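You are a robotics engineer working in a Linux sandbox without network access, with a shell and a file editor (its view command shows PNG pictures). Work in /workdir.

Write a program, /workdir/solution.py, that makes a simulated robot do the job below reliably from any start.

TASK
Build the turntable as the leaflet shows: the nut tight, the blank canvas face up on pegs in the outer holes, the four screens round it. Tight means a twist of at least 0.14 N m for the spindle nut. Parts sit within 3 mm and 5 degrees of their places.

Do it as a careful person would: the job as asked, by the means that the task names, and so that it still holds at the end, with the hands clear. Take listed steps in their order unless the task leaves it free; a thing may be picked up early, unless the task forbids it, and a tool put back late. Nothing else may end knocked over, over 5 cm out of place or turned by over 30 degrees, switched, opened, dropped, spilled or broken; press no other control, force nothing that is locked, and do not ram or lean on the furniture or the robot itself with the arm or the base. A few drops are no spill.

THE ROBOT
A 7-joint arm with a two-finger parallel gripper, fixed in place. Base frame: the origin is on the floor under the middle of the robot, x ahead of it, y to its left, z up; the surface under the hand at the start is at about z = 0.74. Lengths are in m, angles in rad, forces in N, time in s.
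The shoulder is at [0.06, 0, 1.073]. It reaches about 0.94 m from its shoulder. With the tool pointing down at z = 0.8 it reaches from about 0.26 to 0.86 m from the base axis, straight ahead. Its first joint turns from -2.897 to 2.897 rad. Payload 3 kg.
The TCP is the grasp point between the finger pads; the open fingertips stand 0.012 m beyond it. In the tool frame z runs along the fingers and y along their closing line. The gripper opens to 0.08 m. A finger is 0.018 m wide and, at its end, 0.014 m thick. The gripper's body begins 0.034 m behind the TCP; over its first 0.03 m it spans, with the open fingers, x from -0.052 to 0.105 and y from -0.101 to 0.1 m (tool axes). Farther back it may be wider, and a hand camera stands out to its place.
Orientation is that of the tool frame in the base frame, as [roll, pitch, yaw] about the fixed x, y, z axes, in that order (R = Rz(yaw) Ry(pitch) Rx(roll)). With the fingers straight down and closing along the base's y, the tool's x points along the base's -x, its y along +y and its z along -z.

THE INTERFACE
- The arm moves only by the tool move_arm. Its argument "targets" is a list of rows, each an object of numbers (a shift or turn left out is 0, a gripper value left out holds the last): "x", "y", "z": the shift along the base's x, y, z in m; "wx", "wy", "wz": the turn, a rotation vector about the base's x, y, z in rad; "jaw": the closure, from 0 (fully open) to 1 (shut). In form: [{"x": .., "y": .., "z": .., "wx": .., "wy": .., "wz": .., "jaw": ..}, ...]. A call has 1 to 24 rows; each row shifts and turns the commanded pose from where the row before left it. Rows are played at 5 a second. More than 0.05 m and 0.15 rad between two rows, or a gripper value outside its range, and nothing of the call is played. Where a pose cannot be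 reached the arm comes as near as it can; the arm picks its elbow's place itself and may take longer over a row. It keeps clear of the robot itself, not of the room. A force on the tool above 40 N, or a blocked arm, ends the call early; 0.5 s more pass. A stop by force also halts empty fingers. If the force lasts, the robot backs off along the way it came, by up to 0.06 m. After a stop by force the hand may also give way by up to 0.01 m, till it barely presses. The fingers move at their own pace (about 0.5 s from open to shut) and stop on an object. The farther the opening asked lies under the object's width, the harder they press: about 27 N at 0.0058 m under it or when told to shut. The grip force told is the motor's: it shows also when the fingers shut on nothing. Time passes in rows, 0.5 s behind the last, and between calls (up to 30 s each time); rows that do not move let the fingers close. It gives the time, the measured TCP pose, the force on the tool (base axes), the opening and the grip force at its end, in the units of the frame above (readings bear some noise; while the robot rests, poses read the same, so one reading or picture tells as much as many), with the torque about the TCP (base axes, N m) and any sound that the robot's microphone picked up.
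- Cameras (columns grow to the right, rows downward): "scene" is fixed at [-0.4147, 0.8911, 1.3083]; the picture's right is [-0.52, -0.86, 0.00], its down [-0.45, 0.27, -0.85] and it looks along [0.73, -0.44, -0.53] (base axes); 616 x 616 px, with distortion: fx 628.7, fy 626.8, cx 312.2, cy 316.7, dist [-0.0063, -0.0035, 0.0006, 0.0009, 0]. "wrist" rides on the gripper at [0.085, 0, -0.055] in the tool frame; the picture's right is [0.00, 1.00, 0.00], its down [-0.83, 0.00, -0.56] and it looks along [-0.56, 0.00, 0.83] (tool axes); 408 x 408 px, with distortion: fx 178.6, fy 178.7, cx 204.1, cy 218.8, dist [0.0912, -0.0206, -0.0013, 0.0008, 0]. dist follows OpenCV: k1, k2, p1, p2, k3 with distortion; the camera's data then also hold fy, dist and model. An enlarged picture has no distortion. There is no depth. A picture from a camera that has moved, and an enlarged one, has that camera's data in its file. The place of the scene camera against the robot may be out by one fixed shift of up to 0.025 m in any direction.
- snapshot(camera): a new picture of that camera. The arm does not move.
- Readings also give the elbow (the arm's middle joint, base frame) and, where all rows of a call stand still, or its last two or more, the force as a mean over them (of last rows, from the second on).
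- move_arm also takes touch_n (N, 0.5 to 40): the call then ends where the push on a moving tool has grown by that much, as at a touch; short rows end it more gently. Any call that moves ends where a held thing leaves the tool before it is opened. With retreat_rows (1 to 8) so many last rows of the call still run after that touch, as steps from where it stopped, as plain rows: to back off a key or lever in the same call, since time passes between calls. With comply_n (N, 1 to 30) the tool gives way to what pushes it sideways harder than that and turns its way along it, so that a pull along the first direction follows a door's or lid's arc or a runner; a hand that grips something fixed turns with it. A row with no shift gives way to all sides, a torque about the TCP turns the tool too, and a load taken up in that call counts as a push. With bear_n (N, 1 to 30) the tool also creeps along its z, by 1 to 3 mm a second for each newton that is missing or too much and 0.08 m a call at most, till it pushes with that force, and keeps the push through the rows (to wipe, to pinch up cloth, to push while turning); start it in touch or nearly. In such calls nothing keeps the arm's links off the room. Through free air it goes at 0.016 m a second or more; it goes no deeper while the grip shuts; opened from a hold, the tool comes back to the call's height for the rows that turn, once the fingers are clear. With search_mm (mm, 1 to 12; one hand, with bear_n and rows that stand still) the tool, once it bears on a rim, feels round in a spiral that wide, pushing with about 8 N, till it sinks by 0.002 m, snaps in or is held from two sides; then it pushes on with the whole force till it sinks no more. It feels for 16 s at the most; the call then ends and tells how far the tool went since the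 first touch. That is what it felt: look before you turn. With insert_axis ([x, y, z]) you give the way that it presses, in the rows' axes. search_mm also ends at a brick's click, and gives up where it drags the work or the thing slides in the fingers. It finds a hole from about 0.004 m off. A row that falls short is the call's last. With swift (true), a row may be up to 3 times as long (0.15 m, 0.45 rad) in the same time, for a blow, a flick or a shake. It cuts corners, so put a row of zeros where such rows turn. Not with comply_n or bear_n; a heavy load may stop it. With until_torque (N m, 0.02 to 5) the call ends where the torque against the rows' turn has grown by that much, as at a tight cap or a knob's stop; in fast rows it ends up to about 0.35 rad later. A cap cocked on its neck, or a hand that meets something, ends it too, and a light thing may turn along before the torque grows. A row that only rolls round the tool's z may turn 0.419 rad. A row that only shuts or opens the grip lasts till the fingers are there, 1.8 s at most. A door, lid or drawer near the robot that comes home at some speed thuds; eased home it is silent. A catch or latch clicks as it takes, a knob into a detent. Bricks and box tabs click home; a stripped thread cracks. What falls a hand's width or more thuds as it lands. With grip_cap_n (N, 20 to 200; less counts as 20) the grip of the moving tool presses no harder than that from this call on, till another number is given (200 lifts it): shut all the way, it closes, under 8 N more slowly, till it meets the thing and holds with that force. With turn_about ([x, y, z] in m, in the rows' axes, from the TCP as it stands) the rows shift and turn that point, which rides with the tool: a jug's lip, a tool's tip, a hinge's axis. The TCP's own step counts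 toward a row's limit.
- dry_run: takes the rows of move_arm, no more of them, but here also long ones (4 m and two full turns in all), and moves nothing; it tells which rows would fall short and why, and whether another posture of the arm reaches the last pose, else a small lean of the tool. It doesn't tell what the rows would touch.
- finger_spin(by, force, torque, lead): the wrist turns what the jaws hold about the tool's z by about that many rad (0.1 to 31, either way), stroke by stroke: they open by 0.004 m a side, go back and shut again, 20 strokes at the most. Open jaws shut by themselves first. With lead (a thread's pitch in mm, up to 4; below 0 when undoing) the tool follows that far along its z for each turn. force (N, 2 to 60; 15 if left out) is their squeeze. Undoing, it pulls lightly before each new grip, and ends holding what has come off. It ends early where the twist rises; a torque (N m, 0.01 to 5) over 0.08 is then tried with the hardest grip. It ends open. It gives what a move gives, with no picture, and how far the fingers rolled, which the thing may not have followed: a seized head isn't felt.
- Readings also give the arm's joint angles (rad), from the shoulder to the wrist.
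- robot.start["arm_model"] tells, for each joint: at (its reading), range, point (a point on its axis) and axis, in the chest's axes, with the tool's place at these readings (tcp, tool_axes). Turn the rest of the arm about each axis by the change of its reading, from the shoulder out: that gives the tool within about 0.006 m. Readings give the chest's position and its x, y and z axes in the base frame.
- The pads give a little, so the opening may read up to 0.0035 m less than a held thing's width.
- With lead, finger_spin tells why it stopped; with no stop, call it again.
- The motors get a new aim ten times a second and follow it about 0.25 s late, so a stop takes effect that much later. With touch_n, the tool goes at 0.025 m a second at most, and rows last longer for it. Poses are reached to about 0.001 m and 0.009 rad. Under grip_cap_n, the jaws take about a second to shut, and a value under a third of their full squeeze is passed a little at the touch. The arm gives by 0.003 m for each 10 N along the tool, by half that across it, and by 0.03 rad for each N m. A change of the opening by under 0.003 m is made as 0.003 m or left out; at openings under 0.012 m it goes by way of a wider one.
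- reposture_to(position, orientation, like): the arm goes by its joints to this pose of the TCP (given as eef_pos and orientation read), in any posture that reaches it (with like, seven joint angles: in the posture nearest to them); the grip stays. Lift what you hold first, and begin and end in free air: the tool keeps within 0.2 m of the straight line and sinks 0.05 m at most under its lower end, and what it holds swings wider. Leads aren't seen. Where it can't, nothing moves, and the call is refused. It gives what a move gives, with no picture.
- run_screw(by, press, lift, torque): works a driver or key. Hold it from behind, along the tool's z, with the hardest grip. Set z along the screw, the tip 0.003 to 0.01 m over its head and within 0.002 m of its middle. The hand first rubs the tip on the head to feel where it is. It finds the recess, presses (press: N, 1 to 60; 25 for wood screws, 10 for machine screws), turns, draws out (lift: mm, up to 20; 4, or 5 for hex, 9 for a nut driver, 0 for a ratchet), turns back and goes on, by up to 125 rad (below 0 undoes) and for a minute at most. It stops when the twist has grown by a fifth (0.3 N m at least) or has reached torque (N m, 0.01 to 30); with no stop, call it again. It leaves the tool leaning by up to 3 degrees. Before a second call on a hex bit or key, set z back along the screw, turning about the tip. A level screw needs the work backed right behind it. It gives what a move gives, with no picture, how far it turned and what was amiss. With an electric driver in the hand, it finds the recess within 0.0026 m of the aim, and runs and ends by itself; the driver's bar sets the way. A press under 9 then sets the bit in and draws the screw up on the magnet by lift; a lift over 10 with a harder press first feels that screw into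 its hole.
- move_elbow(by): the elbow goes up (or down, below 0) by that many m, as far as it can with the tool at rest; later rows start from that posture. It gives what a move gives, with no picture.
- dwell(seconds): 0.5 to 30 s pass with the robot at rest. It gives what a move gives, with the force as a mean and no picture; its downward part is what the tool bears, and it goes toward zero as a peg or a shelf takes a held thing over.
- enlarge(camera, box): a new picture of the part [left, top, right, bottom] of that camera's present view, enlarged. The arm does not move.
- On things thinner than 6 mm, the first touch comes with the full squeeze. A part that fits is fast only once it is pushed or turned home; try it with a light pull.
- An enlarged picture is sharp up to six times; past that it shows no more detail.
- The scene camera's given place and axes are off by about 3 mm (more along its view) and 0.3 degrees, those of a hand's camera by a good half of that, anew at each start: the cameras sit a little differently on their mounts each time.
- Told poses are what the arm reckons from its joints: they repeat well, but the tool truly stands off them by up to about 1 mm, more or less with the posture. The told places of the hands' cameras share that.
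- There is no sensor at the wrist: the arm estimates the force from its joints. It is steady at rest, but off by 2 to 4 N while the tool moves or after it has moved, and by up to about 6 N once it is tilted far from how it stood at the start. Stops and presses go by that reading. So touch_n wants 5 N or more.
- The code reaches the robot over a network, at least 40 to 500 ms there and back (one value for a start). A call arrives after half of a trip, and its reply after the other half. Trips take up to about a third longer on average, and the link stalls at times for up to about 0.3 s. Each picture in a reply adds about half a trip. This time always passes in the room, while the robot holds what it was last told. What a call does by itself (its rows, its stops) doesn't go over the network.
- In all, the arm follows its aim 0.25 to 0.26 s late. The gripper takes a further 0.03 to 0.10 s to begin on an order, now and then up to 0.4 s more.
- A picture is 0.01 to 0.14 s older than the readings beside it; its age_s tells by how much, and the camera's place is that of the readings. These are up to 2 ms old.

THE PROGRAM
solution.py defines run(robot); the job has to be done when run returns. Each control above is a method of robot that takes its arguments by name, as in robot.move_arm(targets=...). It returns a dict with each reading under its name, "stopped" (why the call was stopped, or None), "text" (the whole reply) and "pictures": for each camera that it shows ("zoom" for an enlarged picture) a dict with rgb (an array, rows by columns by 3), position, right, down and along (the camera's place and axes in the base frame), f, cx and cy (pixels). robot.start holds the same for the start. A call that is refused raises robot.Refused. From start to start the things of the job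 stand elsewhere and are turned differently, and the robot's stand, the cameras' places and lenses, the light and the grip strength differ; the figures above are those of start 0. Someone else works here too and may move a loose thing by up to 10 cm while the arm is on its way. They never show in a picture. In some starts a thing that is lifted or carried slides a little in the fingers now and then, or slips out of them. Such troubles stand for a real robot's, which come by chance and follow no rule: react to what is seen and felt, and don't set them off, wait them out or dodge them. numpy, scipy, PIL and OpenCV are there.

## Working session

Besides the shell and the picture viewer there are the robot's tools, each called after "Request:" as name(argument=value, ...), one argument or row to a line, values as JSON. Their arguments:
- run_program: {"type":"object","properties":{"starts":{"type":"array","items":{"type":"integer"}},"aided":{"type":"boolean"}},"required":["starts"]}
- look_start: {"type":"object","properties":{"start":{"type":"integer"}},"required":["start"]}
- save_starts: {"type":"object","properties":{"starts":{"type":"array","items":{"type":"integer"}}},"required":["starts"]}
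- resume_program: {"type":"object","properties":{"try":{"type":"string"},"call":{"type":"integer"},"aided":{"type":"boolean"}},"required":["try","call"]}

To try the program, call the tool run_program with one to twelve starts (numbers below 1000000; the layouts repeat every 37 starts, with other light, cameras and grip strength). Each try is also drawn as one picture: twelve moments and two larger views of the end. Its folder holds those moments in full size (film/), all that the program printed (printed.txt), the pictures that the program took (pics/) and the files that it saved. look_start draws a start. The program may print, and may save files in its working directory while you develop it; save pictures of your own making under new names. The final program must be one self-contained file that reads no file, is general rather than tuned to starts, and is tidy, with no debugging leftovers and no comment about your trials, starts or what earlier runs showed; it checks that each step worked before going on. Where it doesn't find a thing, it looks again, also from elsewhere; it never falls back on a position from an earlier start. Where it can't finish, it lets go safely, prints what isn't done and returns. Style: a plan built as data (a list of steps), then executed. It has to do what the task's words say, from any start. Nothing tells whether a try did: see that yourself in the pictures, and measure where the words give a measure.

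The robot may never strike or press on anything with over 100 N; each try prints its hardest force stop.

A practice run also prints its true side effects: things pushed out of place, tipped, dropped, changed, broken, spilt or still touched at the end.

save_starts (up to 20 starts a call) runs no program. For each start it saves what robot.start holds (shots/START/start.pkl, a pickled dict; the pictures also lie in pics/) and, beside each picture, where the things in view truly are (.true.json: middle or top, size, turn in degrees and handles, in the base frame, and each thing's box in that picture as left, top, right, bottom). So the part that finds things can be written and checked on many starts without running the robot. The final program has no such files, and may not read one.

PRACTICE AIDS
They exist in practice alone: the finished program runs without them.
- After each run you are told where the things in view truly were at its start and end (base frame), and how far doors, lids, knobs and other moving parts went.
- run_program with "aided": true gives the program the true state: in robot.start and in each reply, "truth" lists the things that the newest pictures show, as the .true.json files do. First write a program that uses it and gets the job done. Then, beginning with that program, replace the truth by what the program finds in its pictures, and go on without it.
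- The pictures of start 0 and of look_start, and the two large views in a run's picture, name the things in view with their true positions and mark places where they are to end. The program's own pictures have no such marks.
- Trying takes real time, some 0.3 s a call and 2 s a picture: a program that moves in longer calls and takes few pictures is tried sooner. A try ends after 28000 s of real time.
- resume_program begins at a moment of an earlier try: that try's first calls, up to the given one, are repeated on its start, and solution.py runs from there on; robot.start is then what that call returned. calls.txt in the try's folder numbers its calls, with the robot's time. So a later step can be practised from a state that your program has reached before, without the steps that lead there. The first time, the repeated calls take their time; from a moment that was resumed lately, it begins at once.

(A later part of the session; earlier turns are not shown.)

```bash
cd /workdir && cat src/e_arm.py src/f_planning.py
```

```text
# ---------------------------------------------------------------- the arm

class Chain:
    """The arm's kinematics, for many postures at a time."""

    def __init__(self, start):
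        model, chest = start["arm_model"], from_axes(*start["chest axes"], start["chest position"])
        self.zero, (self.low, self.high) = np.array(model["at"]), np.transpose(model["range"])
        self.points, self.axes = carry(chest, model["point"]), unit(model["axis"] @ chest[:3, :3].T)
        self.home = chest @ from_axes(*model["tool_axes"], model["tcp"])
        self.skew = np.array([np.cross(np.eye(3), axis) for axis in self.axes])
        self.shoulder = self.points[0]

    def forward(self, q):
        """The tool's poses, and a point and the axis of each joint."""
        angle = (np.atleast_2d(q) - self.zero)[..., None, None]
        links = np.tile(np.eye(4), (len(angle), 7, 1, 1))
        links[..., :3, :3] += np.sin(angle) * self.skew + (1 - np.cos(angle)) * (self.skew @ self.skew)
        links[..., :3, 3] = self.points - (links[..., :3, :3] @ self.points[..., None])[..., 0]
        for k in range(1, 7):
            links[:, k] = links[:, k - 1] @ links[:, k]
        points = (links[..., :3, :3] @ self.points[..., None])[..., 0] + links[..., :3, 3]
        return links[:, -1] @ self.home, points, (links[..., :3, :3] @ self.axes[..., None])[..., 0]

    def strain(self, q):
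        """Grows near the joints' limits, with the arm stretched and with the elbow swung out."""
        off = (2 * q - self.low - self.high) / (self.high - self.low)
        return (off ** 8).sum(-1) * 2 + 0.25 * q[..., 2] ** 2 + 3 * np.maximum(0.95 - q[..., 3], 0) ** 2

    def solve(self, targets, seeds, rounds=40, relax=True):
        """Postures that reach the targets, found from the seeds; rows of NaN where there is none."""
        q = np.array(seeds, float, ndmin=2)
        targets = np.broadcast_to(targets, (len(q), 4, 4))
        for k in range(rounds):
            tool, points, axes = self.forward(q)
            wrong = Rotation.from_matrix(targets[:, :3, :3] @ tool[:, :3, :3].transpose(0, 2, 1)).as_rotvec()
            error = np.c_[targets[:, :3, 3] - tool[:, :3, 3], 0.3 * wrong]
            ways = np.concatenate([np.cross(axes, tool[:, None, :3, 3] - points), 0.3 * axes], 2)
            back = ways @ np.linalg.inv(ways.transpose(0, 2, 1) @ ways + 2e-4 * np.eye(6))
            step = (back @ error[..., None])[..., 0]
            if relax and k < rounds - 8:
                ease = np.clip((self.strain(q)[:, None] - self.strain(q[:, None] + 0.01 * np.eye(7))) * 25, -0.2, 0.2)
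                step += ease - (back @ (ease[:, None] @ ways).transpose(0, 2, 1))[..., 0]
            step *= np.minimum(1, 0.4 / (np.abs(step).max(1, keepdims=True) + 1e-9))
            q = np.clip(q + step, self.low + 0.07, self.high - 0.07)
        q[(np.linalg.norm(error, axis=1) > 0.5 * MM) | (q[:, 3] < 0.6)] = np.nan
        return q

    def postures(self, target, near):
        """The different postures that reach the target, the easiest first."""
        wrist = carry(target, (0, 0, -0.2)) - self.shoulder
        facing = np.arctan2(wrist[1], wrist[0])
        seeds = [(facing, 0.3, 0, 1.9, roll, 1.3, spin) for roll in (-1.6, 0, 1.6) for spin in (-2.9, -0.8, 1.3)]
        q = self.solve(target, [near, *seeds])
        q = q[~np.isnan(q[:, 0]) & (np.abs(q[:, 2]) < 1.3)]
        q = q[np.argsort(self.strain(q) + 0.03 * np.abs(q - near).sum(1))]
        return [a for k, a in enumerate(q) if all(np.abs(a - b).max() > 0.6 for b in q[:k])]


def tool_pose(reply):
    T = shift(*reply["eef_pos"])
    T[:3, :3] = Rotation.from_euler("xyz", reply["orientation"]).as_matrix()
    return T


def row(a, b, share=1.0):
    """The row that leads a share of the way from pose a to pose b."""
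    step = share * np.r_[at(b) - at(a), untwist(b @ inv(a))[3:]]
    return dict(zip(("x", "y", "z", "wx", "wy", "wz"), step.tolist()))


def closure(opening):
    return float(np.clip(1 - opening / 0.08, 0, 1))


class Arm:
    """Moves and pictures; every move starts from the measured pose."""

    def __init__(self, robot):
        self.robot, self.chain, self.reply = robot, Chain(robot.start), robot.start
        self.tool = tool_pose(robot.start)
        self.lens = robot.snapshot(camera="wrist")["pictures"]["wrist"]
        self.mount, self.error = inv(self.tool) @ camera_pose(self.lens), np.eye(4)

    @property
    def joints(self):
        return np.array(self.reply["joint angles"])

    @property
    def width(self):
        return self.reply["width"]

    def note(self, reply):
        self.reply, self.tool = reply, tool_pose(reply)
        return reply["stopped"]

    def play(self, rows, **options):
        """Plays rows; tells why they were cut short, if they were."""
        for first in range(0, len(rows), 24):
            stopped = self.note(self.robot.move_arm(targets=rows[first:first + 24], **options))
            if stopped:
                return stopped
        return None

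    def rows(self, poses, speed):
        """Rows that lead from the present pose through the poses, in straight lines."""
        rows = []
        for a, b in zip([self.tool, *poses], poses):
            length = max(np.linalg.norm(at(b) - at(a)), np.linalg.norm(untwist(b @ inv(a))[3:]) / 3)
            count = 1 + int(length * 5 / speed)
            rows += [row(a, b, 1 / count)] * count
        return rows

    def move(self, *poses, speed=0.12, **options):
        return self.play([*self.rows(poses, speed), {}], **options)

    def follow(self, way, **options):
        """Moves through (pose, opening) pairs that lie close together, with the jaws in step."""
        poses = [self.tool, *[pose for pose, _ in way]]
        rows = [{**row(a, b), "jaw": closure(opening)} for a, (b, opening) in zip(poses, way)]
        stopped = self.play([*rows, {}], **options)
        if stopped:
            raise Trouble("the hand was " + stopped)

    def go(self, target, within=3 * MM, **options):
        """Moves through free air to the target, and takes out what the joints' friction leaves."""
        for _ in range(5):
            off = untwist(inv(self.tool) @ target)
            if np.linalg.norm(off[:3]) < within and np.linalg.norm(off[3:]) < 0.003 + 6 * within:
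                return
            slight = np.linalg.norm(off[:3]) < 1.5 * MM and np.linalg.norm(off[3:]) < 0.015
            stopped = self.move(self.tool @ twist(0.6 * off) if slight else target, **options)
            if stopped:
                raise Trouble("the hand was " + stopped)
        if np.linalg.norm(at(self.tool) - at(target)) > max(within, 4 * MM):
            raise Trouble("the hand does not get to its place")

    def swing(self, posture):
        """Goes to the posture along a straight line in the joints' space."""
        start = self.joints
        for share in np.linspace(0, 1, 2 + int(np.abs(posture - start).max() / 1.2))[1:]:
            q = start + share * (posture - start)
            T = self.chain.forward(q)[0][0]
            try:
                stopped = self.note(self.robot.reposture_to(
                    position=at(T).tolist(), orientation=Rotation.from_matrix(T[:3, :3]).as_euler("xyz").tolist(),
                    like=q.tolist()))
            except self.robot.Refused:
                between = self.chain.forward(np.linspace(self.joints, q, 9)[1:])[0]
                stopped = self.move(*between, speed=0.2)
            if stopped:
                raise Trouble("the arm was " + stopped)

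    def jaws(self, opening, **options):
        self.play([{"jaw": closure(opening)}] * 2, **options)

    def crop(self, middle, size):
        """An enlarged picture of a square of the wrist camera's view."""
        full = len(self.lens["rgb"])
        size = int(np.clip(size, full / 6, full))
        left, top = np.clip(np.subtract(middle, size / 2), 0, full - size).astype(int).tolist()
        reply = self.robot.enlarge(camera="wrist", box=[left, top, left + size, top + size])
        picture = Picture(reply["pictures"]["zoom"], self.mount, self.width, self.error)
        self.tool = picture.tool
        return picture

    def picture(self, points, margin=8 * MM):
        """A picture, enlarged as far as it still shows the points."""
        local = carry(inv(self.tool @ self.error @ self.mount), (np.reshape(points, (-1, 1, 3))
                      + margin * np.r_[np.eye(3), -np.eye(3)]).reshape(-1, 3))
        rays = np.clip(local[:, :2] / np.maximum(local[:, 2:], 1e-3), -1.3, 1.3)
        squared = (rays ** 2).sum(1, keepdims=True)
        bend = 1 + self.lens["dist"][0] * squared + self.lens["dist"][1] * squared ** 2
        pixels = np.clip(self.lens["f"] * rays * bend + (self.lens["cx"], self.lens["cy"]), 0, len(self.lens["rgb"]))
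        return self.crop((pixels.min(0) + pixels.max(0)) / 2, np.ptp(pixels, axis=0).max())

    def finger_pictures(self):
        pictures = []
        for opening in (0.03, 0.08):
            self.jaws(opening)
            self.play([{}])
            pictures += [self.picture(carry(self.tool, (0, side * (opening / 2 + 0.006), 0.002)), 0.02) for side in (-1, 1)]
        return pictures

    def tiles(self):
        """Enlarged pictures that together show all in front of the fingers."""
        third = len(self.lens["rgb"]) / 3
        return [self.crop(middle, third) for middle in grid((0.5, 1.5, 2.5), (0.5, 1.4)) * third]


# ---------------------------------------------------------------- planning

# Boxes round the hand in the tool's frame, mirrored in y; those of a finger count from its pad.
JAW = np.array([[(-9.5, 9.5), (0, 14.5), (-6, 12)], [(-9.5, 9.5), (7, 20), (-12.5, -7)],
                [(-10.5, 10.5), (10, 27), (-34, -12.5)]]) * MM
BODY = np.array([[(-33, 33), (0, 103), (-128, -33)], [(-53, -32), (0, 20), (-82, -34)],
                 [(32, 60), (0, 14), (-128, -62)], [(60, 117), (0, 22), (-97, -54)],
                 [(82, 103), (0, 22), (-60, -44)]]) * MM
RISE = np.outer((0, 6, 14, 26, 45, 70), UP) * MM
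HOVER = 0.1


@dataclass(eq=False)
class Grip:
    """The tool's pose in a thing's frame, the jaws' openings on it and round it, and its drawback."""
    pose: np.ndarray
    width: float
    opening: float
    cost: float = 0.0


@dataclass(eq=False)
class Stance:
    """One way for the arm to hold a thing at a pose; posture is that above it."""
    cost: float
    pose: np.ndarray
    posture: np.ndarray
    goal: int


def low_grip(lean, x=0.0, clear=2 * MM):
    """The tool's pose with the lowest corner of its pads just clear of a thing's underside."""
    height = clear + 12 * MM * np.cos(lean) + 9.5 * MM * abs(np.sin(lean))
    return pointing_down((x - 3 * MM * np.sin(lean), 0, height), 0, lean)


def peg_grip(lean):
    """Keeps the pads clear of the arm when the peg is seated, and of the table when it lies."""
    c, s = abs(np.cos(lean)), abs(np.sin(lean))
    aside = 12 * s + 9.5 * c - 10 if s > 0.6 else 3 * s
    return pointing_down(np.array([-np.sign(lean) * aside, 0, 12 * c + 9.5 * s - 7.3]) * MM, 0, lean)


def grips_for(thing):
    leans = np.array([0, 12, -12, 22, -22, 32, -42]) * DEG
    if thing.shape is PEG:
        leans = np.r_[leans, np.array([45, 50, -62, -68, 70, 90, -90]) * DEG]
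        poses = [(peg_grip(a), abs(a) * 2) for a in leans]
    elif thing.shape in (YELLOW, ORANGE):
        poses = [(low_grip(a, x * MM), abs(a) * 3 + abs(x + 30) / 60) for a in leans for x in (-42, 42, -66, 66)]
    elif thing.shape is HUB:
        poses = [(turn(z=yaw * DEG) @ low_grip(a, clear=7 * MM), abs(a) * 3) for a in leans for yaw in range(0, 90, 15)]
    elif thing.shape is SCREEN:
        poses = [(pointing_down((0, 0, 99 * MM), 0, a), abs(a) * 3) for a in leans]
    else:
        poses = [(low_grip(a, clear=(3 if thing.shape is NUT else 2) * MM), abs(a) * 3) for a in leans]
    width = np.ptp(thing.shape.corners[:, 1])
    grips = [Grip(pose, width, width + room * MM, cost + extra) for pose, cost in poses for room, extra in ((12, 0), (6, 1.2))]
    return sorted(grips, key=lambda grip: grip.cost)


def turns_of(thing):
    """The turns about its own axis that leave a thing as it is."""
    period = np.pi if thing.shape is SCREEN else kind_of(thing.name).period
    return [turn(z=yaw) for yaw in np.arange(0, 2 * np.pi - 0.01, period or 15 * DEG)]


class Room:
    """What the arm has to keep clear of."""

    def __init__(self, chain, things):
        self.chain = chain
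        self.cloud = np.concatenate([np.zeros((1, 3)), *[carry(t.pose, t.shape.skin) for t in things]])
        self.tree = cKDTree(self.cloud)

    def hand_gaps(self, tools, width, opening, sweep=RISE):
        """For each pose, the gaps of the hand's boxes to things and to the table, while it sweeps."""
        boxes = np.r_[JAW + np.array([(0, 0), (width / 2, opening / 2), (0, 0)]), BODY]
        corners = np.concatenate([grid(x, (-y[1], y[1]), z) for x, y, z in boxes])
        low, high = np.float32(boxes).transpose(2, 0, 1)[:, :, :, None]
        gaps = []
        for tool in tools:
            lowest = carry(tool, corners)[:, 2].reshape(len(boxes), -1).min(1) - TABLE
            near = self.cloud[self.tree.query_ball_point(carry(tool, (0.02, 0, -0.06)), 0.16)] if lowest.min() > 0 else []
            local = np.float32(carry(inv(tool), (np.reshape(near, (-1, 1, 3)) - sweep).reshape(-1, 3)))
            local[:, 1] = np.abs(local[:, 1])
            local = local[(local[:, 2] < 0.03) & ((local[:, 2] < -0.015) | (np.abs(local[:, 0]) < 0.03))].T.copy()
            outside = np.maximum(np.maximum(low - local, local - high), 0)
            gap = np.sqrt((outside ** 2).sum(1).min(1, initial=1))
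            gaps.append(np.minimum(gap, np.where((lowest > MM) & (np.arange(len(boxes)) == 0), 1, lowest)))
        return np.array(gaps)

    def link_gaps(self, postures):
        """For each posture, the gap that wrist and forearm leave."""
        tools, points, _ = self.chain.forward(postures)
        line = np.stack([*[tools[:, :3, 3] - back * tools[:, :3, 2] for back in (0.14, 0.22)], points[:, 5], points[:, 3]], 1)
        balls = np.concatenate([line[:, :-1] + s * np.diff(line, axis=1) for s in np.arange(0, 1, 0.2)], 1)
        return (np.minimum(self.tree.query(balls)[0], balls[..., 2] - TABLE) - np.tile((50, 60, 65), 5) * MM).min(1)

    def passes(self, postures, opening, load):
        """Whether the arm can go through the postures with its load (points in the tool's frame)."""
        tools = self.chain.forward(postures)[0]
        points = np.concatenate([carry(tool, load) for tool in tools])
        gaps = (self.tree.query(points)[0], points[:, 2] - TABLE, self.link_gaps(postures),
                self.hand_gaps(tools, 0, opening, RISE[:1]))
        return min(gap.min(initial=1) for gap in gaps) > 18 * MM

    def reach(self, tools, near):
        """What it costs to pass through the poses, and the posture at the first of them."""
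        for q in self.chain.postures(tools[-1], near):
            way = self.chain.solve(np.array(tools), [q] * len(tools), relax=False)
            if not np.isnan(way).any() and np.abs(way - q).max() < 0.9 and self.link_gaps(way).min() > 5 * MM:
                return self.chain.strain(way).max() + 0.1 * np.abs(way[0] - near).sum(), way[0]
        return np.inf, None

    def stance(self, goals, turns, grip, near, sweep=RISE, limit=np.inf):
        """The best way to hold a thing at one of the goals, if one costs less than the limit."""
        poses = [goal @ T for goal in goals for T in turns]
        costs = crowding(self.hand_gaps([pose @ grip.pose for pose in poses], grip.width, grip.opening, sweep))
        best = None
        for k in np.argsort(costs, kind="stable"):
            if costs[k] < limit:
                tool = poses[k] @ grip.pose
                cost, posture = self.reach([shift(z=HOVER) @ tool, tool], near)
                if costs[k] + cost < limit:
                    best, limit = Stance(costs[k] + cost, poses[k], posture, k // len(turns)), costs[k] + cost - 0.25
        return best

    def way_out(self, thing):
        """The slide that frees a thing from under a neighbour before it is lifted."""
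        skin = carry(thing.pose, thing.shape.skin)
        above = cKDTree(self.cloud[self.cloud[:, 2] > skin[:, 2].min() + 2 * MM])
        slides = [np.zeros(3)] + [carry(turn(z=a * DEG), (far * MM, 0, 0)) for far in (5, 10, 15) for a in range(0, 360, 30)]
        gaps = np.array([above.query(skin + slide + RISE[:, None], distance_upper_bound=6 * MM)[0].min() for slide in slides])
        merit = np.minimum(gaps, 6 * MM) - np.linalg.norm(slides, axis=1) / 4 - (gaps < 3 * MM)
        return slides[merit.argmax() if gaps[0] < 3 * MM <= gaps.max() else 0]

    def transfer(self, thing, goals, near, grips=None):
        """The best grip for taking a thing to one of the goals, with the stances at both ends."""
        turns, best, limit = turns_of(thing), None, 30.0
        sweep = np.r_[RISE, RISE + self.way_out(thing)]
        sweep = np.unique(sweep, axis=0)
        for grip in grips or grips_for(thing):
            if grip.cost < limit:
                take = self.stance([thing.pose], turns, grip, near, sweep, limit - grip.cost)
                put = take and self.stance(goals, turns, grip, take.posture, RISE, limit - grip.cost - take.cost)
                if put:
                    best, limit = (grip, take, put), grip.cost + take.cost + put.cost - 0.5
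        return best


def crowding(gaps):
    """A cost for each row of gaps: 0 where there is room, infinite where the hand does not fit."""
    return np.where(gaps.min(-1) < 1.2 * MM, np.inf, (np.maximum(0, 1 - gaps / (9 * MM)) ** 3 * 6).sum(-1))
```

```bash
cd /workdir && cat src/g_handling.py
```

```text
# ---------------------------------------------------------------- looking, taking and putting

FINE = 0.55 * MM
PEGS = [f"peg {k}" for k in (1, 2, 3, 4)]
SCREENS = [f"screen {k}" for k in (1, 2, 3, 4)]
PARTS = ["yellow arm", "orange arm", "hub", "slide ring", "nut", "collar", *PEGS]


@dataclass
class Load:
    """What the hand holds: the grip as last seen, and where the thing was taken from."""
    thing: Thing
    grip: Grip
    source: np.ndarray


def corners(thing):
    return carry(thing.pose, thing.shape.corners)


def extent(thing):
    """What a picture of a thing takes in; that of the nut is kept too coarse to show its lobes."""
    return carry(thing.pose, thing.shape.corners * (1 + (thing.shape is NUT) * np.array([1, 1, 0])))


def differ(a, b, period, within=8 * MM):
    """Whether two poses of a thing differ by more than a survey can tell."""
    turned = abs(wrap(yaw_of(a) - yaw_of(b), period)) if period else np.linalg.norm(a[:3, 2] - b[:3, 2])
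    return np.linalg.norm(at(a) - at(b)) > within or turned > 8 * DEG


class Worker:
    """Knows where things are, and moves them."""

    def __init__(self, robot):
        self.arm = Arm(robot)
        self.things, self.mounted = {}, []
        self.load = self.survey = None

    def others(self, *apart):
        return [t for t in self.things.values() if t not in (*apart, self.load and self.load.thing)]

    def picture(self, points, margin=8 * MM):
        """A picture of the points that knows what the load hides."""
        picture = self.arm.picture(points, margin)
        if self.load:
            picture.held = [Thing("load", self.load.thing.shape, picture.tool @ inv(self.load.grip.pose))]
        return picture

    def around(self, thing, within=0.12):
        return [t for t in self.others(thing) if t.shape is not SCREEN and distance(t, at(thing.pose)) < within]

    def room(self, *apart):
        return Room(self.arm.chain, self.others(*apart))

    def travel(self, posture):
        """Goes to a posture, as low as the things on the way allow."""
        arm, load = self.arm, self.load
        room = self.room()
        points = carry(inv(load.grip.pose), load.thing.shape.skin[::5]) if load else np.zeros((1, 3))
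        ends = np.array([arm.joints, posture])
        tools, raised = arm.chain.forward(ends)[0], ends
        for level in tools[:, 2, 3].min() + np.arange(0, 0.3, 0.03):
            higher = arm.chain.solve(np.array([shift(z=max(level - T[2, 3], 0)) @ T for T in tools]), raised, relax=False)
            raised = np.where(np.isnan(higher), raised, higher)
            if room.passes(np.linspace(*raised, 4 + int(np.ptp(raised, axis=0).max() * 12)), arm.width, points):
                break
        else:
            raise Trouble("there is no free way for the arm")
        arm.go(moved_to(arm.tool, at(arm.tool) + at(arm.chain.forward(raised[0])[0][0]) - at(tools[0])))
        arm.swing(raised[1])
        arm.go(tools[1], 10 * MM)

    def visit(self, *tools):
        """Goes to the easiest of the tool's poses."""
        room = self.room()
        free = [T for T, gaps in zip(tools, room.hand_gaps(tools, 0, 0.08)) if gaps.min() > 20 * MM]
        cost, posture = min((room.reach([T], self.arm.joints) for T in free), key=lambda r: r[0], default=(0, None))
        if posture is None:
            raise Trouble("the hand cannot get to where it would look from")
        self.travel(posture)
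        self.arm.play([{}])

    def look_over_table(self, offset=0.0):
        """Finds all that is not yet mounted; offset turns the views to look from elsewhere."""
        pictures, azimuths = [], np.array([95, 52, 9, -34]) * DEG + offset
        for azimuth in azimuths[::1 if self.arm.joints[0] > 0.5 else -1]:
            above = moved_to(flat(0, 0, 0, azimuth), (*self.arm.chain.shoulder[:2], TABLE + 0.455))
            self.visit(pointing_down(carry(above, (0.45, 0, 0)), azimuth))
            pictures += self.arm.tiles()
        self.survey = Survey(pictures)
        before, base = dict(self.things), self.survey.find("base", [])
        if base is None:
            raise Trouble("the base is not found")
        if "base" not in self.things:
            self.things["base"], self.things["spindle"] = base, Thing("spindle", SPINDLE, base.pose)
            self.mounted = ["base", "spindle"]
        elif differ(base.pose, before["base"].pose, np.pi / 2):
            yaw = yaw_of(before["base"].pose)
            self.shift_all(self.mounted, flat(*at(base.pose), yaw + wrap(yaw_of(base.pose) - yaw, np.pi / 2))
                           @ inv(before["base"].pose))
        names = [name for name in ("canvas", *PARTS) if name not in self.mounted]
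        names[1:1] = [name for name in ("leaflet", "holder", "rack") if name not in self.things]
        self.things = {name: t for name, t in self.things.items() if name not in names}
        for name in sorted(names, key=lambda name: list(KINDS).index(name.rstrip(" 1234"))):
            thing = self.survey.find(name, self.others())
            if thing:
                same = [t.pose for t in before.values()
                        if t.shape is thing.shape and not differ(t.pose, thing.pose, kind_of(name).period, 6 * MM)]
                self.things[name] = Thing(name, thing.shape, [*same, thing.pose][0])
        if "canvas" in self.things and "stand" not in self.things:
            self.things["stand"] = Thing("stand", STAND, self.stand_pose())

    def stand_pose(self):
        """The stand under the canvas has its long side across the way from the base."""
        canvas = self.things["canvas"].pose
        x, y, _ = carry(inv(canvas), at(self.things["base"].pose))
        return canvas @ turn(z=np.pi / 2 * (abs(x) > abs(y)))

    def shift_all(self, names, change):
        for name in names:
            self.things[name].pose = change @ self.things[name].pose

    def locate(self, thing, pictures, spread, within=0.0, group=(), least=0.3):
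        """Measures a thing in close pictures; the things named in group go along with it."""
        trial, others = Thing(thing.name, thing.shape, thing.pose), self.around(thing)
        if within:
            snap(trial, pictures[-1:], others, within, 3 * DEG * (spread[5] > 0.05), blur=3.5)
        if fit(trial, pictures, spread, others) < least:
            raise Trouble(f"the {thing.name} is not where it was")
        self.shift_all({thing.name, *group}, trial.pose @ inv(thing.pose))

    def check_neighbours(self, thing):
        """Makes sure that the loose things round a thing still lie where they were seen."""
        near = [t for t in self.around(thing, 0.17) if t.name in PARTS and t.name not in self.mounted]
        picture = near and self.arm.picture(np.concatenate([corners(t) for t in near]))
        for other in near:
            points, _ = outline(other, picture, self.around(other))
            if len(points) > max(25, 0.6 * len(outline(other, picture, hand=False)[0])):
                self.locate(other, [picture], on_table(kind_of(other.name).period or lies(other)), 6 * MM, least=0.22)

    def take(self, thing, grip, stance):
        """Looks at the thing closely, grips it and lifts it."""
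        arm, pictures = self.arm, []
        thing.pose = stance.pose
        arm.jaws(grip.opening)
        self.travel(stance.posture)
        self.check_neighbours(thing)
        for height, within in ((HOVER, 8 * MM), (0.045, 2 * MM)):
            arm.go(shift(z=height) @ thing.pose @ grip.pose, 10 * MM)
            pictures.append(arm.picture(extent(thing), 4 * MM + within))
            self.locate(thing, pictures, on_table(kind_of(thing.name).period or lies(thing)), within)
        if thing.shape is PEG and lies(thing):
            turn_cone_right(thing, pictures, self.around(thing))
            if thing.pose[:3, 2] @ stance.pose[:3, 2] < 0:
                raise Trouble("the peg lies the other way round")
        self.grasp(thing, grip)

    def grasp(self, thing, grip):
        arm, room = self.arm, self.room(thing)
        tool, slide = thing.pose @ grip.pose, room.way_out(thing)
        if room.hand_gaps([tool], grip.width, grip.opening).min() < 0.3 * MM:
            raise Trouble(f"there is no room for the fingers at the {thing.name}")
        arm.go(shift(z=np.ptp(corners(thing)[:, 2]).clip(0.015, 0.03)) @ tool, FINE)
        arm.go(tool, FINE, speed=0.03, touch_n=8)
        arm.jaws(0, grip_cap_n=40)
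        if not -5 * MM < arm.width - grip.width < 2 * MM:
            raise Trouble(f"the fingers did not get the {thing.name}")
        self.load = Load(thing, Grip(inv(thing.pose) @ arm.tool, grip.width, grip.opening), thing.pose)
        if slide.any():
            arm.go(shift(*slide + 0.7 * MM * UP) @ arm.tool, MM, speed=0.02)
        arm.go(shift(z=0.03) @ arm.tool, speed=0.05)

    def see_load(self):
        """Measures how the thing sits in the fingers, where it may have slid."""
        arm, thing, grip = self.arm, self.load.thing, self.load.grip
        if arm.width < grip.width - 6 * MM:
            raise Trouble(f"the {thing.name} has left the fingers")
        shape = slab(arm.width + 0.25 * MM) if thing.shape is CANVAS else thing.shape
        thing = Thing(thing.name, shape, arm.tool @ inv(grip.pose))
        picture = arm.picture(extent(thing))
        thing.pose = picture.tool @ inv(grip.pose)
        pads, steps = picture.tool @ shift(z=3 * MM), search_steps(thing, [picture], 12 * MM, 4)
        moves, options = np.zeros((len(steps) ** 2, 6)), []
        moves[:, [0, 2]] = grid(steps, steps)
        for angle in np.arange(-24, 25, 3) * DEG:
            turned = Thing(thing.name, thing.shape, pads @ turn(y=angle) @ inv(pads) @ thing.pose)
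            scores = scan(turned, [picture], moves, pads, blur=4) * (1 - 0.5 * abs(angle) - 10 * np.abs(moves).sum(1))
            options.append((scores.max(), pads @ twist(moves[scores.argmax()]) @ inv(pads) @ turned.pose))
        thing.pose = max(options, key=lambda option: option[0])[1]
        if fit(thing, [picture], np.array([1.5 * MM, 0.5 * MM, 1.5 * MM, 0.01, 0.04, 0.01]), axes=pads) < 0.25:
            raise Trouble(f"the {thing.name} is not seen in the fingers")
        grip.pose = inv(thing.pose) @ picture.tool

    def bring(self, stance, entry, aim=None):
        """Carries the load to just above its entry into a seat; returns the seat's pose.

        aim measures the seat in the pictures so far and returns its pose.
        """
        arm, load, seat, pictures = self.arm, self.load, stance.pose, []
        self.travel(stance.posture)
        for height in (entry + 0.04, entry + 0.01):
            arm.go(shift(z=height) @ seat @ load.grip.pose, MM)
            self.see_load()
            seat = aim(pictures) if aim else seat
        if self.room().hand_gaps([seat @ load.grip.pose], load.grip.width, load.grip.opening).min() < 0.1 * MM:
            raise Trouble(f"the {load.thing.name} has slid too far in the fingers")
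        arm.go(shift(z=entry + 3 * MM) @ seat @ load.grip.pose, FINE)
        return seat

    def lower(self, seat, beyond=2.5 * MM, force=7):
        """Lowers the load till it touches; returns how far above the seat that is."""
        arm, grip = self.arm, self.load.grip
        stopped = arm.move(shift(z=-beyond) @ seat @ grip.pose, speed=0.02, touch_n=force)
        if arm.width < grip.width - 6 * MM:
            raise Trouble("the hand was " + str(stopped))
        return (arm.tool @ inv(grip.pose))[2, 3] - seat[2, 3]

    def release(self, rest):
        """Opens the fingers and backs off upward; rest is where the thing should then be."""
        arm, load = self.arm, self.load
        arm.jaws(load.grip.opening)
        load.thing.pose, self.load = rest, None
        arm.go(shift(z=0.02) @ arm.tool, speed=0.05)
        arm.go(shift(z=0.035) @ arm.tool)

    def set_down(self, stance):
        """Puts the load on the table, or back where it came from."""
        seat = self.bring(stance, 0.02)
        self.lower(seat, force=6)
        self.release(seat)

    def put_back(self):
        """Lowers the load by feel where it came from."""
        arm, load = self.arm, self.load
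        stance = self.room().stance([load.source], turns_of(load.thing), load.grip, arm.joints)
        seat = stance.pose if stance else shift(z=3 * MM) @ load.source
        self.visit(shift(z=HOVER) @ seat @ load.grip.pose)
        arm.go(shift(z=0.03) @ seat @ load.grip.pose, FINE)
        self.lower(seat, force=6)
        self.release(seat)

    def move_aside(self, thing, suits):
        """Lays a thing on a free spot from which it can go on, as told by suits."""
        room, pose = self.room(thing), thing.pose
        level = TABLE + (12 * MM if lies(thing) else kind_of(thing.name).foot)
        yaws = np.arange(0, 2 * np.pi, np.pi / 4) if lies(thing) or thing.shape in (YELLOW, ORANGE) else [0]
        for spot in itertools.islice(self.survey.free_spots(self.others(thing), self.arm.chain.shoulder), 6):
            for yaw in sorted(yaws, key=lambda yaw: abs(wrap(yaw))):
                goal = moved_to(turn(z=yaw) @ pose, (*spot, level))
                laid = Thing(thing.name, thing.shape, goal)
                skin = carry(goal, thing.shape.skin)
                if room.tree.query(skin)[0].min() > 15 * MM and self.survey.on_table(skin) and suits(laid):
                    plan = room.transfer(thing, [goal], self.arm.joints)
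                    if plan:
                        self.take(thing, *plan[:2])
                        self.set_down(plan[2])
                        return True
        return False

    def fetch(self, thing, goals, grips=None):
        """Takes a thing so that it can go to one of the goals; returns the stance there."""
        def plan_for(candidate, *apart):
            return self.room(thing, *apart).transfer(candidate, goals, self.arm.joints, grips)

        for _ in range(3):
            plan = plan_for(thing)
            if plan:
                self.take(thing, *plan[:2])
                return plan[2]
            loose = [t for t in self.around(thing) if t.name in PARTS and t.name not in self.mounted]
            loose.sort(key=lambda t: distance(t, at(thing.pose)))
            can_take = self.room(thing).transfer(thing, [thing.pose], self.arm.joints)
            if not (can_take and self.move_aside(thing, plan_for)
                    or any(self.move_aside(other, lambda laid: distance(laid, at(thing.pose)) > 0.08) for other in loose)):
                break
        raise Trouble(f"there is no way to take the {thing.name}")
```

```bash
cd /workdir && cat src/h_building.py src/i_canvas.py src/z_run.py dev/hook.py dev/resume.py dev/fits.py dev/V.py dev/build.sh; cat /tmp/r.py; cat /tmp/c.py
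```

```text
# ---------------------------------------------------------------- the turntable

SPINDLE_TOP = 72 * MM


class Builder(Worker):
    """The steps of the leaflet."""

    def need(self, name):
        if name not in self.things:
            raise Trouble(f"the {name} is not found")
        return self.things[name]

    def prepare(self):
        """Measures how the camera sits on the hand, then finds the parts."""
        self.arm.error, share = camera_error(self.arm.finger_pictures())
        if share < 0.25:
            self.arm.go(shift(z=0.05) @ self.arm.tool @ turn(z=0.5))
            raise Trouble("the fingers are not seen clearly")
        self.look_over_table()

    def measure_base(self):
        base, pictures = self.need("base"), []
        headings = yaw_of(base.pose) + np.arange(4) * np.pi / 2
        self.visit(*[pointing_down(at(base.pose) + 0.19 * UP, heading) for heading in headings])
        pictures = [self.arm.picture(carry(base.pose, post) + 0.03 * UP, 0.045) for post in grid(*[(-0.12, 0.12)] * 2, (0,))]
        self.locate(base, pictures, on_table(), 0, self.mounted, least=0.2)

    def aim_by(self, guide, seat):
        """Measures a mounted part anew, for a seat that goes along with it."""
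        relative, turns = inv(guide.pose) @ seat, guide.name in self.turning()

        def aim(pictures):
            points = corners(guide) if turns else carry(guide.pose, [(0, 0, 0.04), (0, 0, SPINDLE_TOP)])
            middle = at(guide.pose @ relative)
            pictures.append(self.picture(np.clip(points, middle - 0.07, middle + 0.07), 8 * MM if turns else 14 * MM))
            self.locate(guide, pictures, np.r_[1.5 * MM, 1.5 * MM, 0.4 * MM, 0, 0, 0.03 * turns],
                        3 * MM * (len(pictures) == 1), self.turning() if turns else self.mounted, least=0.22)
            return guide.pose @ relative
        return aim

    def seat(self, stance, entry, aim, beyond=2.5 * MM):
        """Lowers the load into its seat, with new looks and more feeling if it is held up."""
        for attempt in range(3):
            seat = self.bring(stance, entry, aim)
            left = self.lower(seat, beyond)
            if left > 2 * MM:
                left = self.lower(seat, beyond, force=12)
            if left < 2 * MM:
                return seat
            self.arm.go(shift(z=entry + 0.02 - left) @ self.arm.tool, speed=0.04)
        raise Trouble(f"the {self.load.thing.name} does not go home")

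    def confirm(self, thing, within=2.2 * MM):
        """Checks that a thing sits where it was put, and counts it as mounted."""
        wanted = thing.pose
        spread = np.r_[0.7 * MM, 0.7 * MM, 2 * MM, 0.02, 0.02, 0.04 * bool(kind_of(thing.name).period)]
        self.locate(thing, [self.arm.picture(extent(thing))], spread, least=0.38)
        off = untwist(inv(wanted) @ thing.pose)
        if np.linalg.norm(off[:3]) > within or np.linalg.norm(off[3:]) > 4 * DEG:
            raise Trouble(f"the {thing.name} does not sit right")
        thing.pose = wanted @ turn(z=off[5])
        self.mounted.append(thing.name)

    def thread_on(self, name, height, guide="spindle", quarters=(0,), drop=0.0):
        """Puts a part on the spindle, at a height over the table, turned by quarters from its guide."""
        thing, axle, guide = self.need(name), self.things["spindle"].pose, self.things[guide]
        yaw = yaw_of(guide.pose)
        goals = [flat(*at(axle) + (height + drop) * UP, yaw + k * np.pi / 2) for k in quarters]
        stance = self.fetch(thing, goals)
        seat = self.seat(stance, SPINDLE_TOP - height - drop, self.aim_by(guide, stance.pose), 0 if drop else 2.5 * MM)
        self.release(shift(z=-drop) @ seat)
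        self.confirm(thing)

    def tighten_nut(self, torque):
        arm, nut, axle = self.arm, self.need("nut"), self.things["spindle"].pose
        upright = [grip for grip in grips_for(nut) if grip.pose[2, 2] < -0.9999]
        stance = self.fetch(nut, [axle @ shift(z=SPINDLE_TOP - MM)], upright)
        seat = self.seat(stance, MM, self.aim_by(self.things["spindle"], stance.pose))
        self.load = None
        for _ in range(6):
            stopped = arm.note(arm.robot.finger_spin(by=20, force=15, torque=torque, lead=1.25))
            if stopped and "torque asked" in stopped:
                break
        else:
            raise Trouble("the nut does not get tight")
        nut.pose = seat @ shift(z=-7 * MM)
        arm.go(shift(z=0.045) @ arm.tool)
        self.confirm(nut)

    def holes(self):
        """The outer holes of the cross that have no peg yet, as the arm and the peg's pose there."""
        seats = [(self.things[name], shift(x, 0, 24 * MM)) for name in ("yellow arm", "orange arm") for x in (-0.08, 0.08)]
        pegs = [at(self.things[name].pose) for name in PEGS if name in self.mounted]
        return [(bar, hole) for bar, hole in seats if all(np.linalg.norm(at(bar.pose @ hole) - peg) > 0.03 for peg in pegs)]

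    def turning(self):
        return [name for name in self.mounted if name not in ("base", "spindle", "nut", *SCREENS)]

    def insert_peg(self):
        holes = self.holes()
        goals = [bar.pose @ hole for bar, hole in holes]
        pegs = [self.things[name] for name in PEGS if name in self.things and name not in self.mounted]
        if not pegs:
            raise Trouble("no loose peg is found")
        pegs.sort(key=lambda peg: not lies(peg))
        plans = ((peg, self.room(peg).transfer(peg, goals, self.arm.joints)) for peg in pegs)
        peg = next((peg for peg, plan in plans if plan and plan[1].cost < 4), pegs[0])
        stance = self.fetch(peg, goals)
        self.release(self.seat(stance, 13 * MM, self.aim_by(holes[stance.goal][0], stance.pose), 1.5 * MM))
        self.confirm(peg)

    def recover(self, attempt):
        """Frees the hand and looks over the table again."""
        arm = self.arm
        if self.load and arm.width < self.load.grip.width - 6 * MM:
            self.load = None
        if not self.load:
            arm.jaws(max(arm.width, 0.015) + 4 * MM)
        arm.go(shift(z=0.06) @ arm.tool, speed=0.05)
        if self.load:
            self.put_back()
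        if self.things:
            self.look_over_table(attempt * 12 * DEG)


# ---------------------------------------------------------------- the canvas

STAND_EDGE = shift(65 * MM), 19 * DEG


def side_grip(side):
    """The tool in the canvas's frame: from -x, off the middle, with the camera looking at that corner."""
    return from_axes((0, side, 0), (0, 0, side), (1, 0, 0), (-63 * MM, side * 49 * MM, CANVAS_THICK / 2))


def peg_line(grip):
    """The line on which a tipped canvas touches the two pegs that are farthest from the hand."""
    return turn(z=-np.sign(grip[1, 3]) * np.pi / 4) @ shift(60.5 * MM), 21 * DEG


def tipped(rest, hinge, share=1.0):
    """A canvas tipped from its rest by a share of the angle; a hinge is a frame and an angle about its y."""
    frame, angle = hinge
    return rest @ frame @ turn(y=share * angle) @ inv(frame)


def tipping(rest, hinge, grip, count=18):
    """The hand's poses and openings from beside a level canvas to a flat grip on the tipped one.

    The gripper's body is too wide for a level grip so near the table. So the hand comes in steeply,
    and flattens as its lower pad raises the canvas's edge.
    """
    below = -np.sign(grip[2, 1])

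    def hand(share, drop=0.0, slack=2.5 * MM):
        pitch = (1 - share) * 45 * DEG
        opening = (CANVAS_THICK + 18 * MM * np.sin(pitch) + slack) / np.cos(pitch)
        heel = tipped(rest, hinge, share) @ grip @ shift(0, below * CANVAS_THICK / 2, -6 * MM)
        return shift(z=-drop) @ heel @ turn(x=-below * pitch) @ shift(0, -below * opening / 2, 6 * MM), opening

    under, wide = hand(0, 4 * MM, 12 * MM)
    outside = shift(*-28 * MM * rest[:3, 0]) @ under
    return [(outside, wide), (under, wide), hand(0, 2 * MM, 7 * MM), *map(hand, np.linspace(0, 1, count))]


class CanvasLayer(Builder):
    """Takes the canvas from its stand to the pegs."""

    def way_cost(self, rest, hinge, grip, near):
        """What a tipping way costs, and the postures above its open and its shut end."""
        room, way = self.room(self.things["canvas"]), tipping(rest, hinge, grip, 4)
        tools = [shift(z=HOVER) @ way[0][0], *[tool for tool, _ in way], shift(z=HOVER) @ way[-1][0]]
        crowded = crowding(np.min([room.hand_gaps([tool], opening, opening, RISE[:1])[0] for tool, opening in way], axis=0))
        cost, posture = room.reach(tools, near) if np.isfinite(crowded) else (np.inf, None)
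        return crowded + cost, posture

    def canvas_seat(self, quarters):
        return self.things["yellow arm"].pose @ flat(0, 0, 34 * MM, quarters * np.pi / 2)

    def plan_canvas(self):
        """The best way to take the canvas: its pose, the grip, the arm's posture and the side of the cross."""
        plans, near = [], self.arm.joints
        for grip in map(side_grip, (-1, 1)):
            puts = [self.way_cost(self.canvas_seat(k), peg_line(grip), grip, near)[0] for k in range(4)]
            for rest in (self.stand_pose() @ turn(z=k * np.pi) for k in range(2)):
                cost, posture = self.way_cost(rest, STAND_EDGE, grip, near)
                plans.append((cost + min(puts), rest, grip, posture, np.argmin(puts)))
        cost, *plan = min(plans, key=lambda plan: plan[0])
        if np.isinf(cost):
            raise Trouble("there is no way to take the canvas")
        return plan

    def take_canvas(self, canvas, grip, posture):
        arm, pictures = self.arm, []
        arm.jaws(tipping(canvas.pose, STAND_EDGE, grip)[0][1])
        self.travel(posture)
        for height, within in ((HOVER, 8 * MM), (0.04, 2 * MM)):
            arm.go(shift(z=height) @ tipping(canvas.pose, STAND_EDGE, grip)[0][0], 10 * MM)
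            pictures.append(arm.picture(corners(canvas)))
            self.locate(canvas, pictures, on_table(), within, ["stand"])
        (outside, _), (under, _), *raising = tipping(canvas.pose, STAND_EDGE, grip)
        arm.go(outside, MM, touch_n=8)
        arm.go(under, MM, touch_n=8)
        arm.follow(raising, touch_n=15)
        arm.jaws(0, grip_cap_n=40)
        if not CANVAS_THICK / 2 < arm.width < CANVAS_THICK + 3 * MM:
            raise Trouble("the fingers did not get the canvas")
        self.load = Load(canvas, Grip(grip, arm.width, 0.02), canvas.pose)
        arm.go(shift(z=0.05) @ arm.tool, speed=0.05)

    def level_canvas(self, seat, hinge):
        """Sets the tipped canvas on its hinge line, lets it down and draws the fingers out."""
        arm, load = self.arm, self.load
        if self.lower(seat, 0, force=6) > 5 * MM:
            raise Trouble("the canvas is held up")
        rest = seat @ inv(tipped(np.eye(4), hinge))
        (outside, _), *way = tipping(rest, hinge, load.grip.pose)
        load.thing.pose, self.load = rest, None
        arm.follow(way[::-1], touch_n=15)
        arm.go(outside, touch_n=8)
        arm.go(shift(z=0.07) @ arm.tool)

    def lay_canvas(self):
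        arm, canvas = self.arm, self.need("canvas")
        canvas.pose, grip, posture, quarters = self.plan_canvas()
        self.take_canvas(canvas, grip, posture)
        rest, hinge = self.canvas_seat(quarters), peg_line(grip)
        seat, posture = tipped(rest, hinge), self.way_cost(rest, hinge, grip, arm.joints)[1]
        stance = Stance(0, seat, arm.chain.solve(shift(z=HOVER) @ seat @ grip, posture)[0], 0)
        guide = self.things[("orange arm", "yellow arm")[quarters % 2]]
        self.level_canvas(self.bring(stance, 16 * MM, self.aim_by(guide, seat)), hinge)
        self.confirm(canvas)


PLAN = [
    ("find the parts", Builder.prepare, {}),
    ("measure the base", Builder.measure_base, {}),
    ("slide ring on the spindle", Builder.thread_on, dict(name="slide ring", height=14 * MM, drop=19 * MM)),
    ("hub on the ring", Builder.thread_on, dict(name="hub", height=26 * MM)),
    ("yellow arm in the hub", Builder.thread_on, dict(name="yellow arm", height=40 * MM, guide="hub", quarters=(0, 1))),
    ("orange arm across it", Builder.thread_on, dict(name="orange arm", height=40 * MM, guide="yellow arm", quarters=(1,))),
    ("collar on the cross", Builder.thread_on, dict(name="collar", height=54 * MM)),
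    ("nut tight", Builder.tighten_nut, dict(torque=0.2)),
    *[(f"peg {k} in an outer hole", Builder.insert_peg, {}) for k in (1, 2, 3, 4)],
]
ATTEMPTS = 4


def run(robot):
    builder = Builder(robot)
    for index, (title, step, arguments) in enumerate(PLAN):
        for attempt in range(ATTEMPTS):
            try:
                if attempt:
                    builder.recover(attempt - 1)
                step(builder, **arguments)
                break
            except Trouble as trouble:
                print(f"{title}: {trouble}")
        else:
            print("Not done: " + "; ".join(title for title, _, _ in PLAN[index:]))
            return


# ---- development hook
import pickle, time, traceback, sys
LOG = []; FITS = []; TAG = ['']; EXTRA = {}; TRACE = []; LAST = {}
def trace(*a): TRACE.append(f"{LAST.get('t',0):6.1f} c{LAST.get('n',0)} " + ' '.join(str(x) for x in a))
class Spy:
    def __init__(s, r): s.r = r; s.start = r.start; s.Refused = r.Refused
    def __getattr__(s, n):
        def call(**k):
            r = getattr(s.r, n)(**k); LAST['n'] = LAST.get('n', 0) + 1; LAST['t'] = r.get('time_s', LAST.get('t', 0))
            if r.get('truth'): LAST['truth'] = r['truth']
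            odd = {a: b for a, b in r.items() if b and a not in ('time_s','eef_pos','orientation','force','torque','width','finger_force','joint angles','elbow','chest position','chest axes','text','pictures','truth','mean force','mean torque') and not a.startswith(('joints allow','stopped in row'))}
            if odd.get('stopped'): odd['stopped'] = odd['stopped'][:60]
            if odd: trace('   ', n, odd, 'tcp', np.round(r.get('eef_pos', 0), 4), 'F', r.get('force'), 'w', r.get('width'))
            return r
        return call
_crop = Arm.crop
def _logged(self, middle, size):
    p = _crop(self, middle, size); p.n = len(LOG); p.truth = LAST.get('truth')
    LOG.append(dict(rgb=cv2.imencode('.png', np.uint8(p.rgb))[1], f=p.f, centre=p.centre, tool=p.tool, mount=p.mount, opening=p.opening, error=self.error, q=self.joints, tag=TAG[0], truth=p.truth))
    return p
Arm.crop = _logged
_fit = fit
def fit(thing, pictures, spread, others=(), axes=None, **k):
    before = thing.pose; sh = _fit(thing, pictures, spread, others, axes, **k)
    who = sys._getframe(1).f_code.co_name
    if who != 'settle':
        who = sys._getframe(2).f_code.co_name if who == 'locate' else who
        W = LAST['b'].things.get(thing.name); ref = W.pose if W is not None and W is not thing else before
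        if who == 'see_load': ref = pictures[-1].tool @ inv(LAST['b'].load.grip.pose)
        F = moved_to(axes if axes is not None else np.eye(4), at(ref)); d = untwist(inv(F) @ thing.pose @ inv(ref) @ F)
        tr = ''
        if pictures[-1].truth:
            c = carry(thing.pose, (thing.shape.corners.min(0) + thing.shape.corners.max(0)) / 2)
            t = min(pictures[-1].truth, key=lambda t: np.linalg.norm(c - t['centre']))
            if thing.name != 'spindle': tr = f"| true-est {((t['centre'] - c) * 1e3).round(1)} tilt {t['tilt']}"
        trace(f'{who} {thing.name} p{pictures[-1].n} sh {sh:.2f} d', (d[:3] * 1e3).round(1), (d[3:] / DEG).round(1), 'at', at(thing.pose).round(4), tr)
        FITS.append(dict(who=who, solids=thing.shape.solids if thing.name == 'canvas' else None, name=thing.name, pose=thing.pose, ref=ref, pics=[p.n for p in pictures], share=sh, others=[(t.name, t.pose) for t in others]))
    return sh
def _wrap(cls, name, after=None):
    f = getattr(cls, name)
    def g(self, *a, **k):
        LAST['b'] = self; TAG[0] = name
        try: r = f(self, *a, **k)
        except Trouble as e: trace('!!', name, e); raise
        if after: trace(name, after(self, r, *a, **k))
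        return r
    setattr(cls, name, g)
_wrap(Worker, '__init__')
_wrap(Worker, 'look_over_table', lambda b, r, *a: ' '.join(f"{n}{'(L)' * int(lies(t))}{at(t.pose)[:2].round(3)}" for n, t in b.things.items() if n not in b.mounted))
_wrap(Worker, 'lower', lambda b, r, *a, **k: f'left {r*1e3:.1f}')
_wrap(Worker, 'take', lambda b, r, t, g, s: f'{t.name} lean {np.arctan2(-g.pose[2,0],-g.pose[2,2])/DEG:.0f} cost {s.cost:.1f} w {b.arm.width} F {b.arm.reply["finger_force"]}')
_wrap(CanvasLayer, 'take_canvas', lambda b, *a: f'w {b.arm.width} F {b.arm.reply["finger_force"]}')
for _n in ('travel', 'release', 'move_aside'): _wrap(Worker, _n)
_run = run
def run(robot):
    np.set_printoptions(precision=4, suppress=True, linewidth=170)
    t0 = time.process_time()
    try: _run(Spy(robot))
    except BaseException: trace(traceback.format_exc()); print(traceback.format_exc()[-600:])
    finally:
        trace('cpu', time.process_time() - t0)
        b = LAST['b']
        pickle.dump(dict(log=LOG, fits=FITS, things=[(n, t.pose) for n, t in b.things.items()], mounted=b.mounted, **EXTRA), open('log.pkl', 'wb')); open('trace.txt', 'w').write('\n'.join(TRACE) + '\n')

def restore(robot, run, cls):
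    import pickle
    D = pickle.load(open(f'/workdir/runs/{run}/log.pkl', 'rb')); b = cls(robot)
    b.arm.error = D['log'][-1]['error']; b.mounted = D['mounted']
    SH = lambda n: {'spindle': SPINDLE, 'stand': STAND, 'screen': SCREEN, 'rack': RACK}.get(n.rstrip(' 1234')) or kind_of(n).shape
    b.things = {n: Thing(n, SH(n), T) for n, T in D['things']}
    return b
# usage: fits.py run pic... : draws the fits that used these pictures last
exec(open('dev/V.py').read())
D=pickle.load(open(glob.glob(f'runs/{sys.argv[1]}*/log.pkl')[0],'rb')); ims=[]
SH=lambda n:{'spindle':SPINDLE,'stand':STAND,'screen':SCREEN}.get(n.rstrip(' 1234')) or kind_of(n).shape
for n in map(int,sys.argv[2:]):
    p=mkpic(D['log'][n]); F=[f for f in D['fits'] if f['pics'][-1]==n] or [f for f in D['fits'] if n in f['pics']]
    im=draw(p,[Thing(f['name'],Shape(*f['solids']) if f.get('solids') else SH(f['name']),f['pose']) for f in F],[Thing(a,SH(a),b) for f in F[:1] for a,b in f['others']] if len(F)==1 else [],gain=1.2)
    cv2.putText(im,f"{n} "+' '.join(f"{f['name']} {f['share']:.2f}" for f in F[:2]),(8,28),0,.9,(255,255,0),2); ims.append(im)
sheet(ims,min(4,len(ims)) if len(ims)!=6 else 3,size=450 if len(ims)>3 and len(ims)!=6 else 560)
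import glob,pickle,sys,time,os,json
sys.path.insert(0,'/workdir/dev')
from show import sheet
for f in sorted(glob.glob('/workdir/src/[a-y]_*.py')): exec(compile(open(f).read(),f,'exec'))
np.set_printoptions(precision=4,suppress=True,linewidth=170)
def mkpic(e,error=None):
    p=Picture.__new__(Picture)
    p.rgb=np.float32(cv2.imdecode(e['rgb'],1)); p.f=e['f']; p.centre=e['centre']; p.tool=e['tool']; p.mount=e['mount']; p.opening=e['opening']; p._tensors={}; p.held=[]
    p.correct(e['error'] if error is None else error); p.tag=e['tag']; p.q=e['q']; return p
def load(run):
    D=pickle.load(open(glob.glob(f'/workdir/runs/{run}/log.pkl')[0],'rb')); E=D['log'][-1]['error']
    return [mkpic(e,E) for e in D['log']],D
def draw(pic,things,others=(),k=2,gain=1,crop=None):
    im=cv2.resize(np.uint8(np.clip(255*(pic.rgb/255)**(1/gain),0,255)),None,fx=k,fy=k,interpolation=cv2.INTER_CUBIC)
    for t in things:
        pts,n=outline(t,pic,others,spacing=5)
        for u in (pic.project(pts)+.5)*k-.5: cv2.circle(im,tuple(np.int32(u*16)),14,(0,255,255),-1,cv2.LINE_AA,4)
    return im
def true_thing(t):
    n=t['name']; c=t['centre']; y=t['yaw']*DEG
    S={'turntable base':BASE,'slide ring':RING,'hub':HUB,'yellow arm':YELLOW,'orange arm':ORANGE,'brass collar':COLLAR,'spindle nut':NUT,'canvas peg':PEG,'blank canvas':CANVAS,'splash screen':SCREEN}[n]
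    if n=='canvas peg': return Thing(n,S,flat(*c,y-np.pi/2)@turn(y=np.pi/2) if t['tilt']>45 else flat(*c,y))
    return Thing(n,S,flat(c[0],c[1],t['foot_top_z'][0],y))
def truths(s): return [true_thing(t) for t in json.load(open(f'/workdir/shots/{s%37}/pics/000_scene.true.json'))['things']]
cd /workdir; cat src/[a-y]_*.py ${1:-src/z_run.py} dev/hook.py > solution.py; python -m py_compile solution.py && python -m pyflakes solution.py 2>/dev/null; wc -l solution.py

def restore(robot, run, cls):
    import pickle
    D = pickle.load(open(f'/workdir/runs/{run}/log.pkl', 'rb')); b = cls(robot)
    b.arm.error = D['log'][-1]['error']; b.mounted = D['mounted']
    SH = lambda n: {'spindle': SPINDLE, 'stand': STAND, 'screen': SCREEN, 'rack': RACK}.get(n.rstrip(' 1234')) or kind_of(n).shape
    b.things = {n: Thing(n, SH(n), T) for n, T in D['things']}
    return b
def run(robot):
    b = restore(robot, '018_start20', CanvasLayer)
    b.lay_canvas()
    rack = b.things['rack']; arm = b.arm
    for h, x, y in ((.2, 0, 0), (.2, -.045, -.0475), (.15, -.045, -.0475)):
        b.visit(*[pointing_down(carry(rack.pose @ turn(z=a), (-x, y * np.cos(a), h)), yaw_of(rack.pose) + a + np.pi) for a in (0, np.pi)])
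        arm.picture(corners(rack)); arm.picture(carry(arm.tool, (.07, 0, h - .105)), .06)
exec(open('dev/V.py').read())
D=pickle.load(open('runs/020_start20/log.pkl','rb')); F=D['fits']
def slab(thick): return Shape(box((-75, 75), (-75, 75), 8.5 + np.array([-500, 500]) * thick))
def fit_slab(pose,thick,pictures,spread,reaches):
    strayed=np.zeros(7)
    for reach in reaches:
        canvas=Thing('c',slab(thick),pose); frame=pose@shift(-.063,-.049,.0085); found=[]
        for p in pictures:
            points,normals=outline(canvas,p)
            rows=(p.motion(points,frame)*normals[:,None]).sum(2)
            found.append((np.c_[rows,rows[:,2]*carry(inv(frame),points)[:,2]/thick],*edge_offsets(p,points,normals,reach)))
        rows,offsets,weights=map(np.concatenate,zip(*found))
        step=solve(rows,offsets,weights,spread,strayed,reach/2); strayed+=step
        pose=frame@twist(step[:6])@inv(frame)@pose; thick+=step[6]
    return pose,thick,np.mean(weights*(np.abs(offsets-rows@step)<1.5))
ims=[]
for n in (2,6,11):
  for sel in ((0,1,2,3),(3,),(0,2)):
   for ts in (1*MM,1e-7):
    P=[mkpic(D['log'][n+k]) for k in sel]; T=P[0].tool; pose=T@inv(side_grip(-1)); t0=time.time()
    pose,t,sh=fit_slab(pose,.0118,P,np.array([4*MM,4*MM,1*MM,.05,.05,.08,ts]),(40,30,20,12,8,5,3,2,2))
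    tr=[t for t in D['log'][n]['truth'] if 'blank' in t['name']][0]
    print(n,sel,f't {t*1e3:.2f} sh {sh:.2f}',(untwist(inv(side_grip(-1))@inv(pose)@T@np.eye(4))*np.r_[[1e3]*3,[1/DEG]*3]).round(1),'true-est',((tr['centre']-carry(pose,(0,0,.0085)))*1e3).round(1),f'{time.time()-t0:.1f}s')
    if n==2 and len(sel)==4 and ts>1e-4: ims=[draw(p,[Thing('c',slab(t),pose)]) for p in P]
sheet(ims,4,size=500)
```

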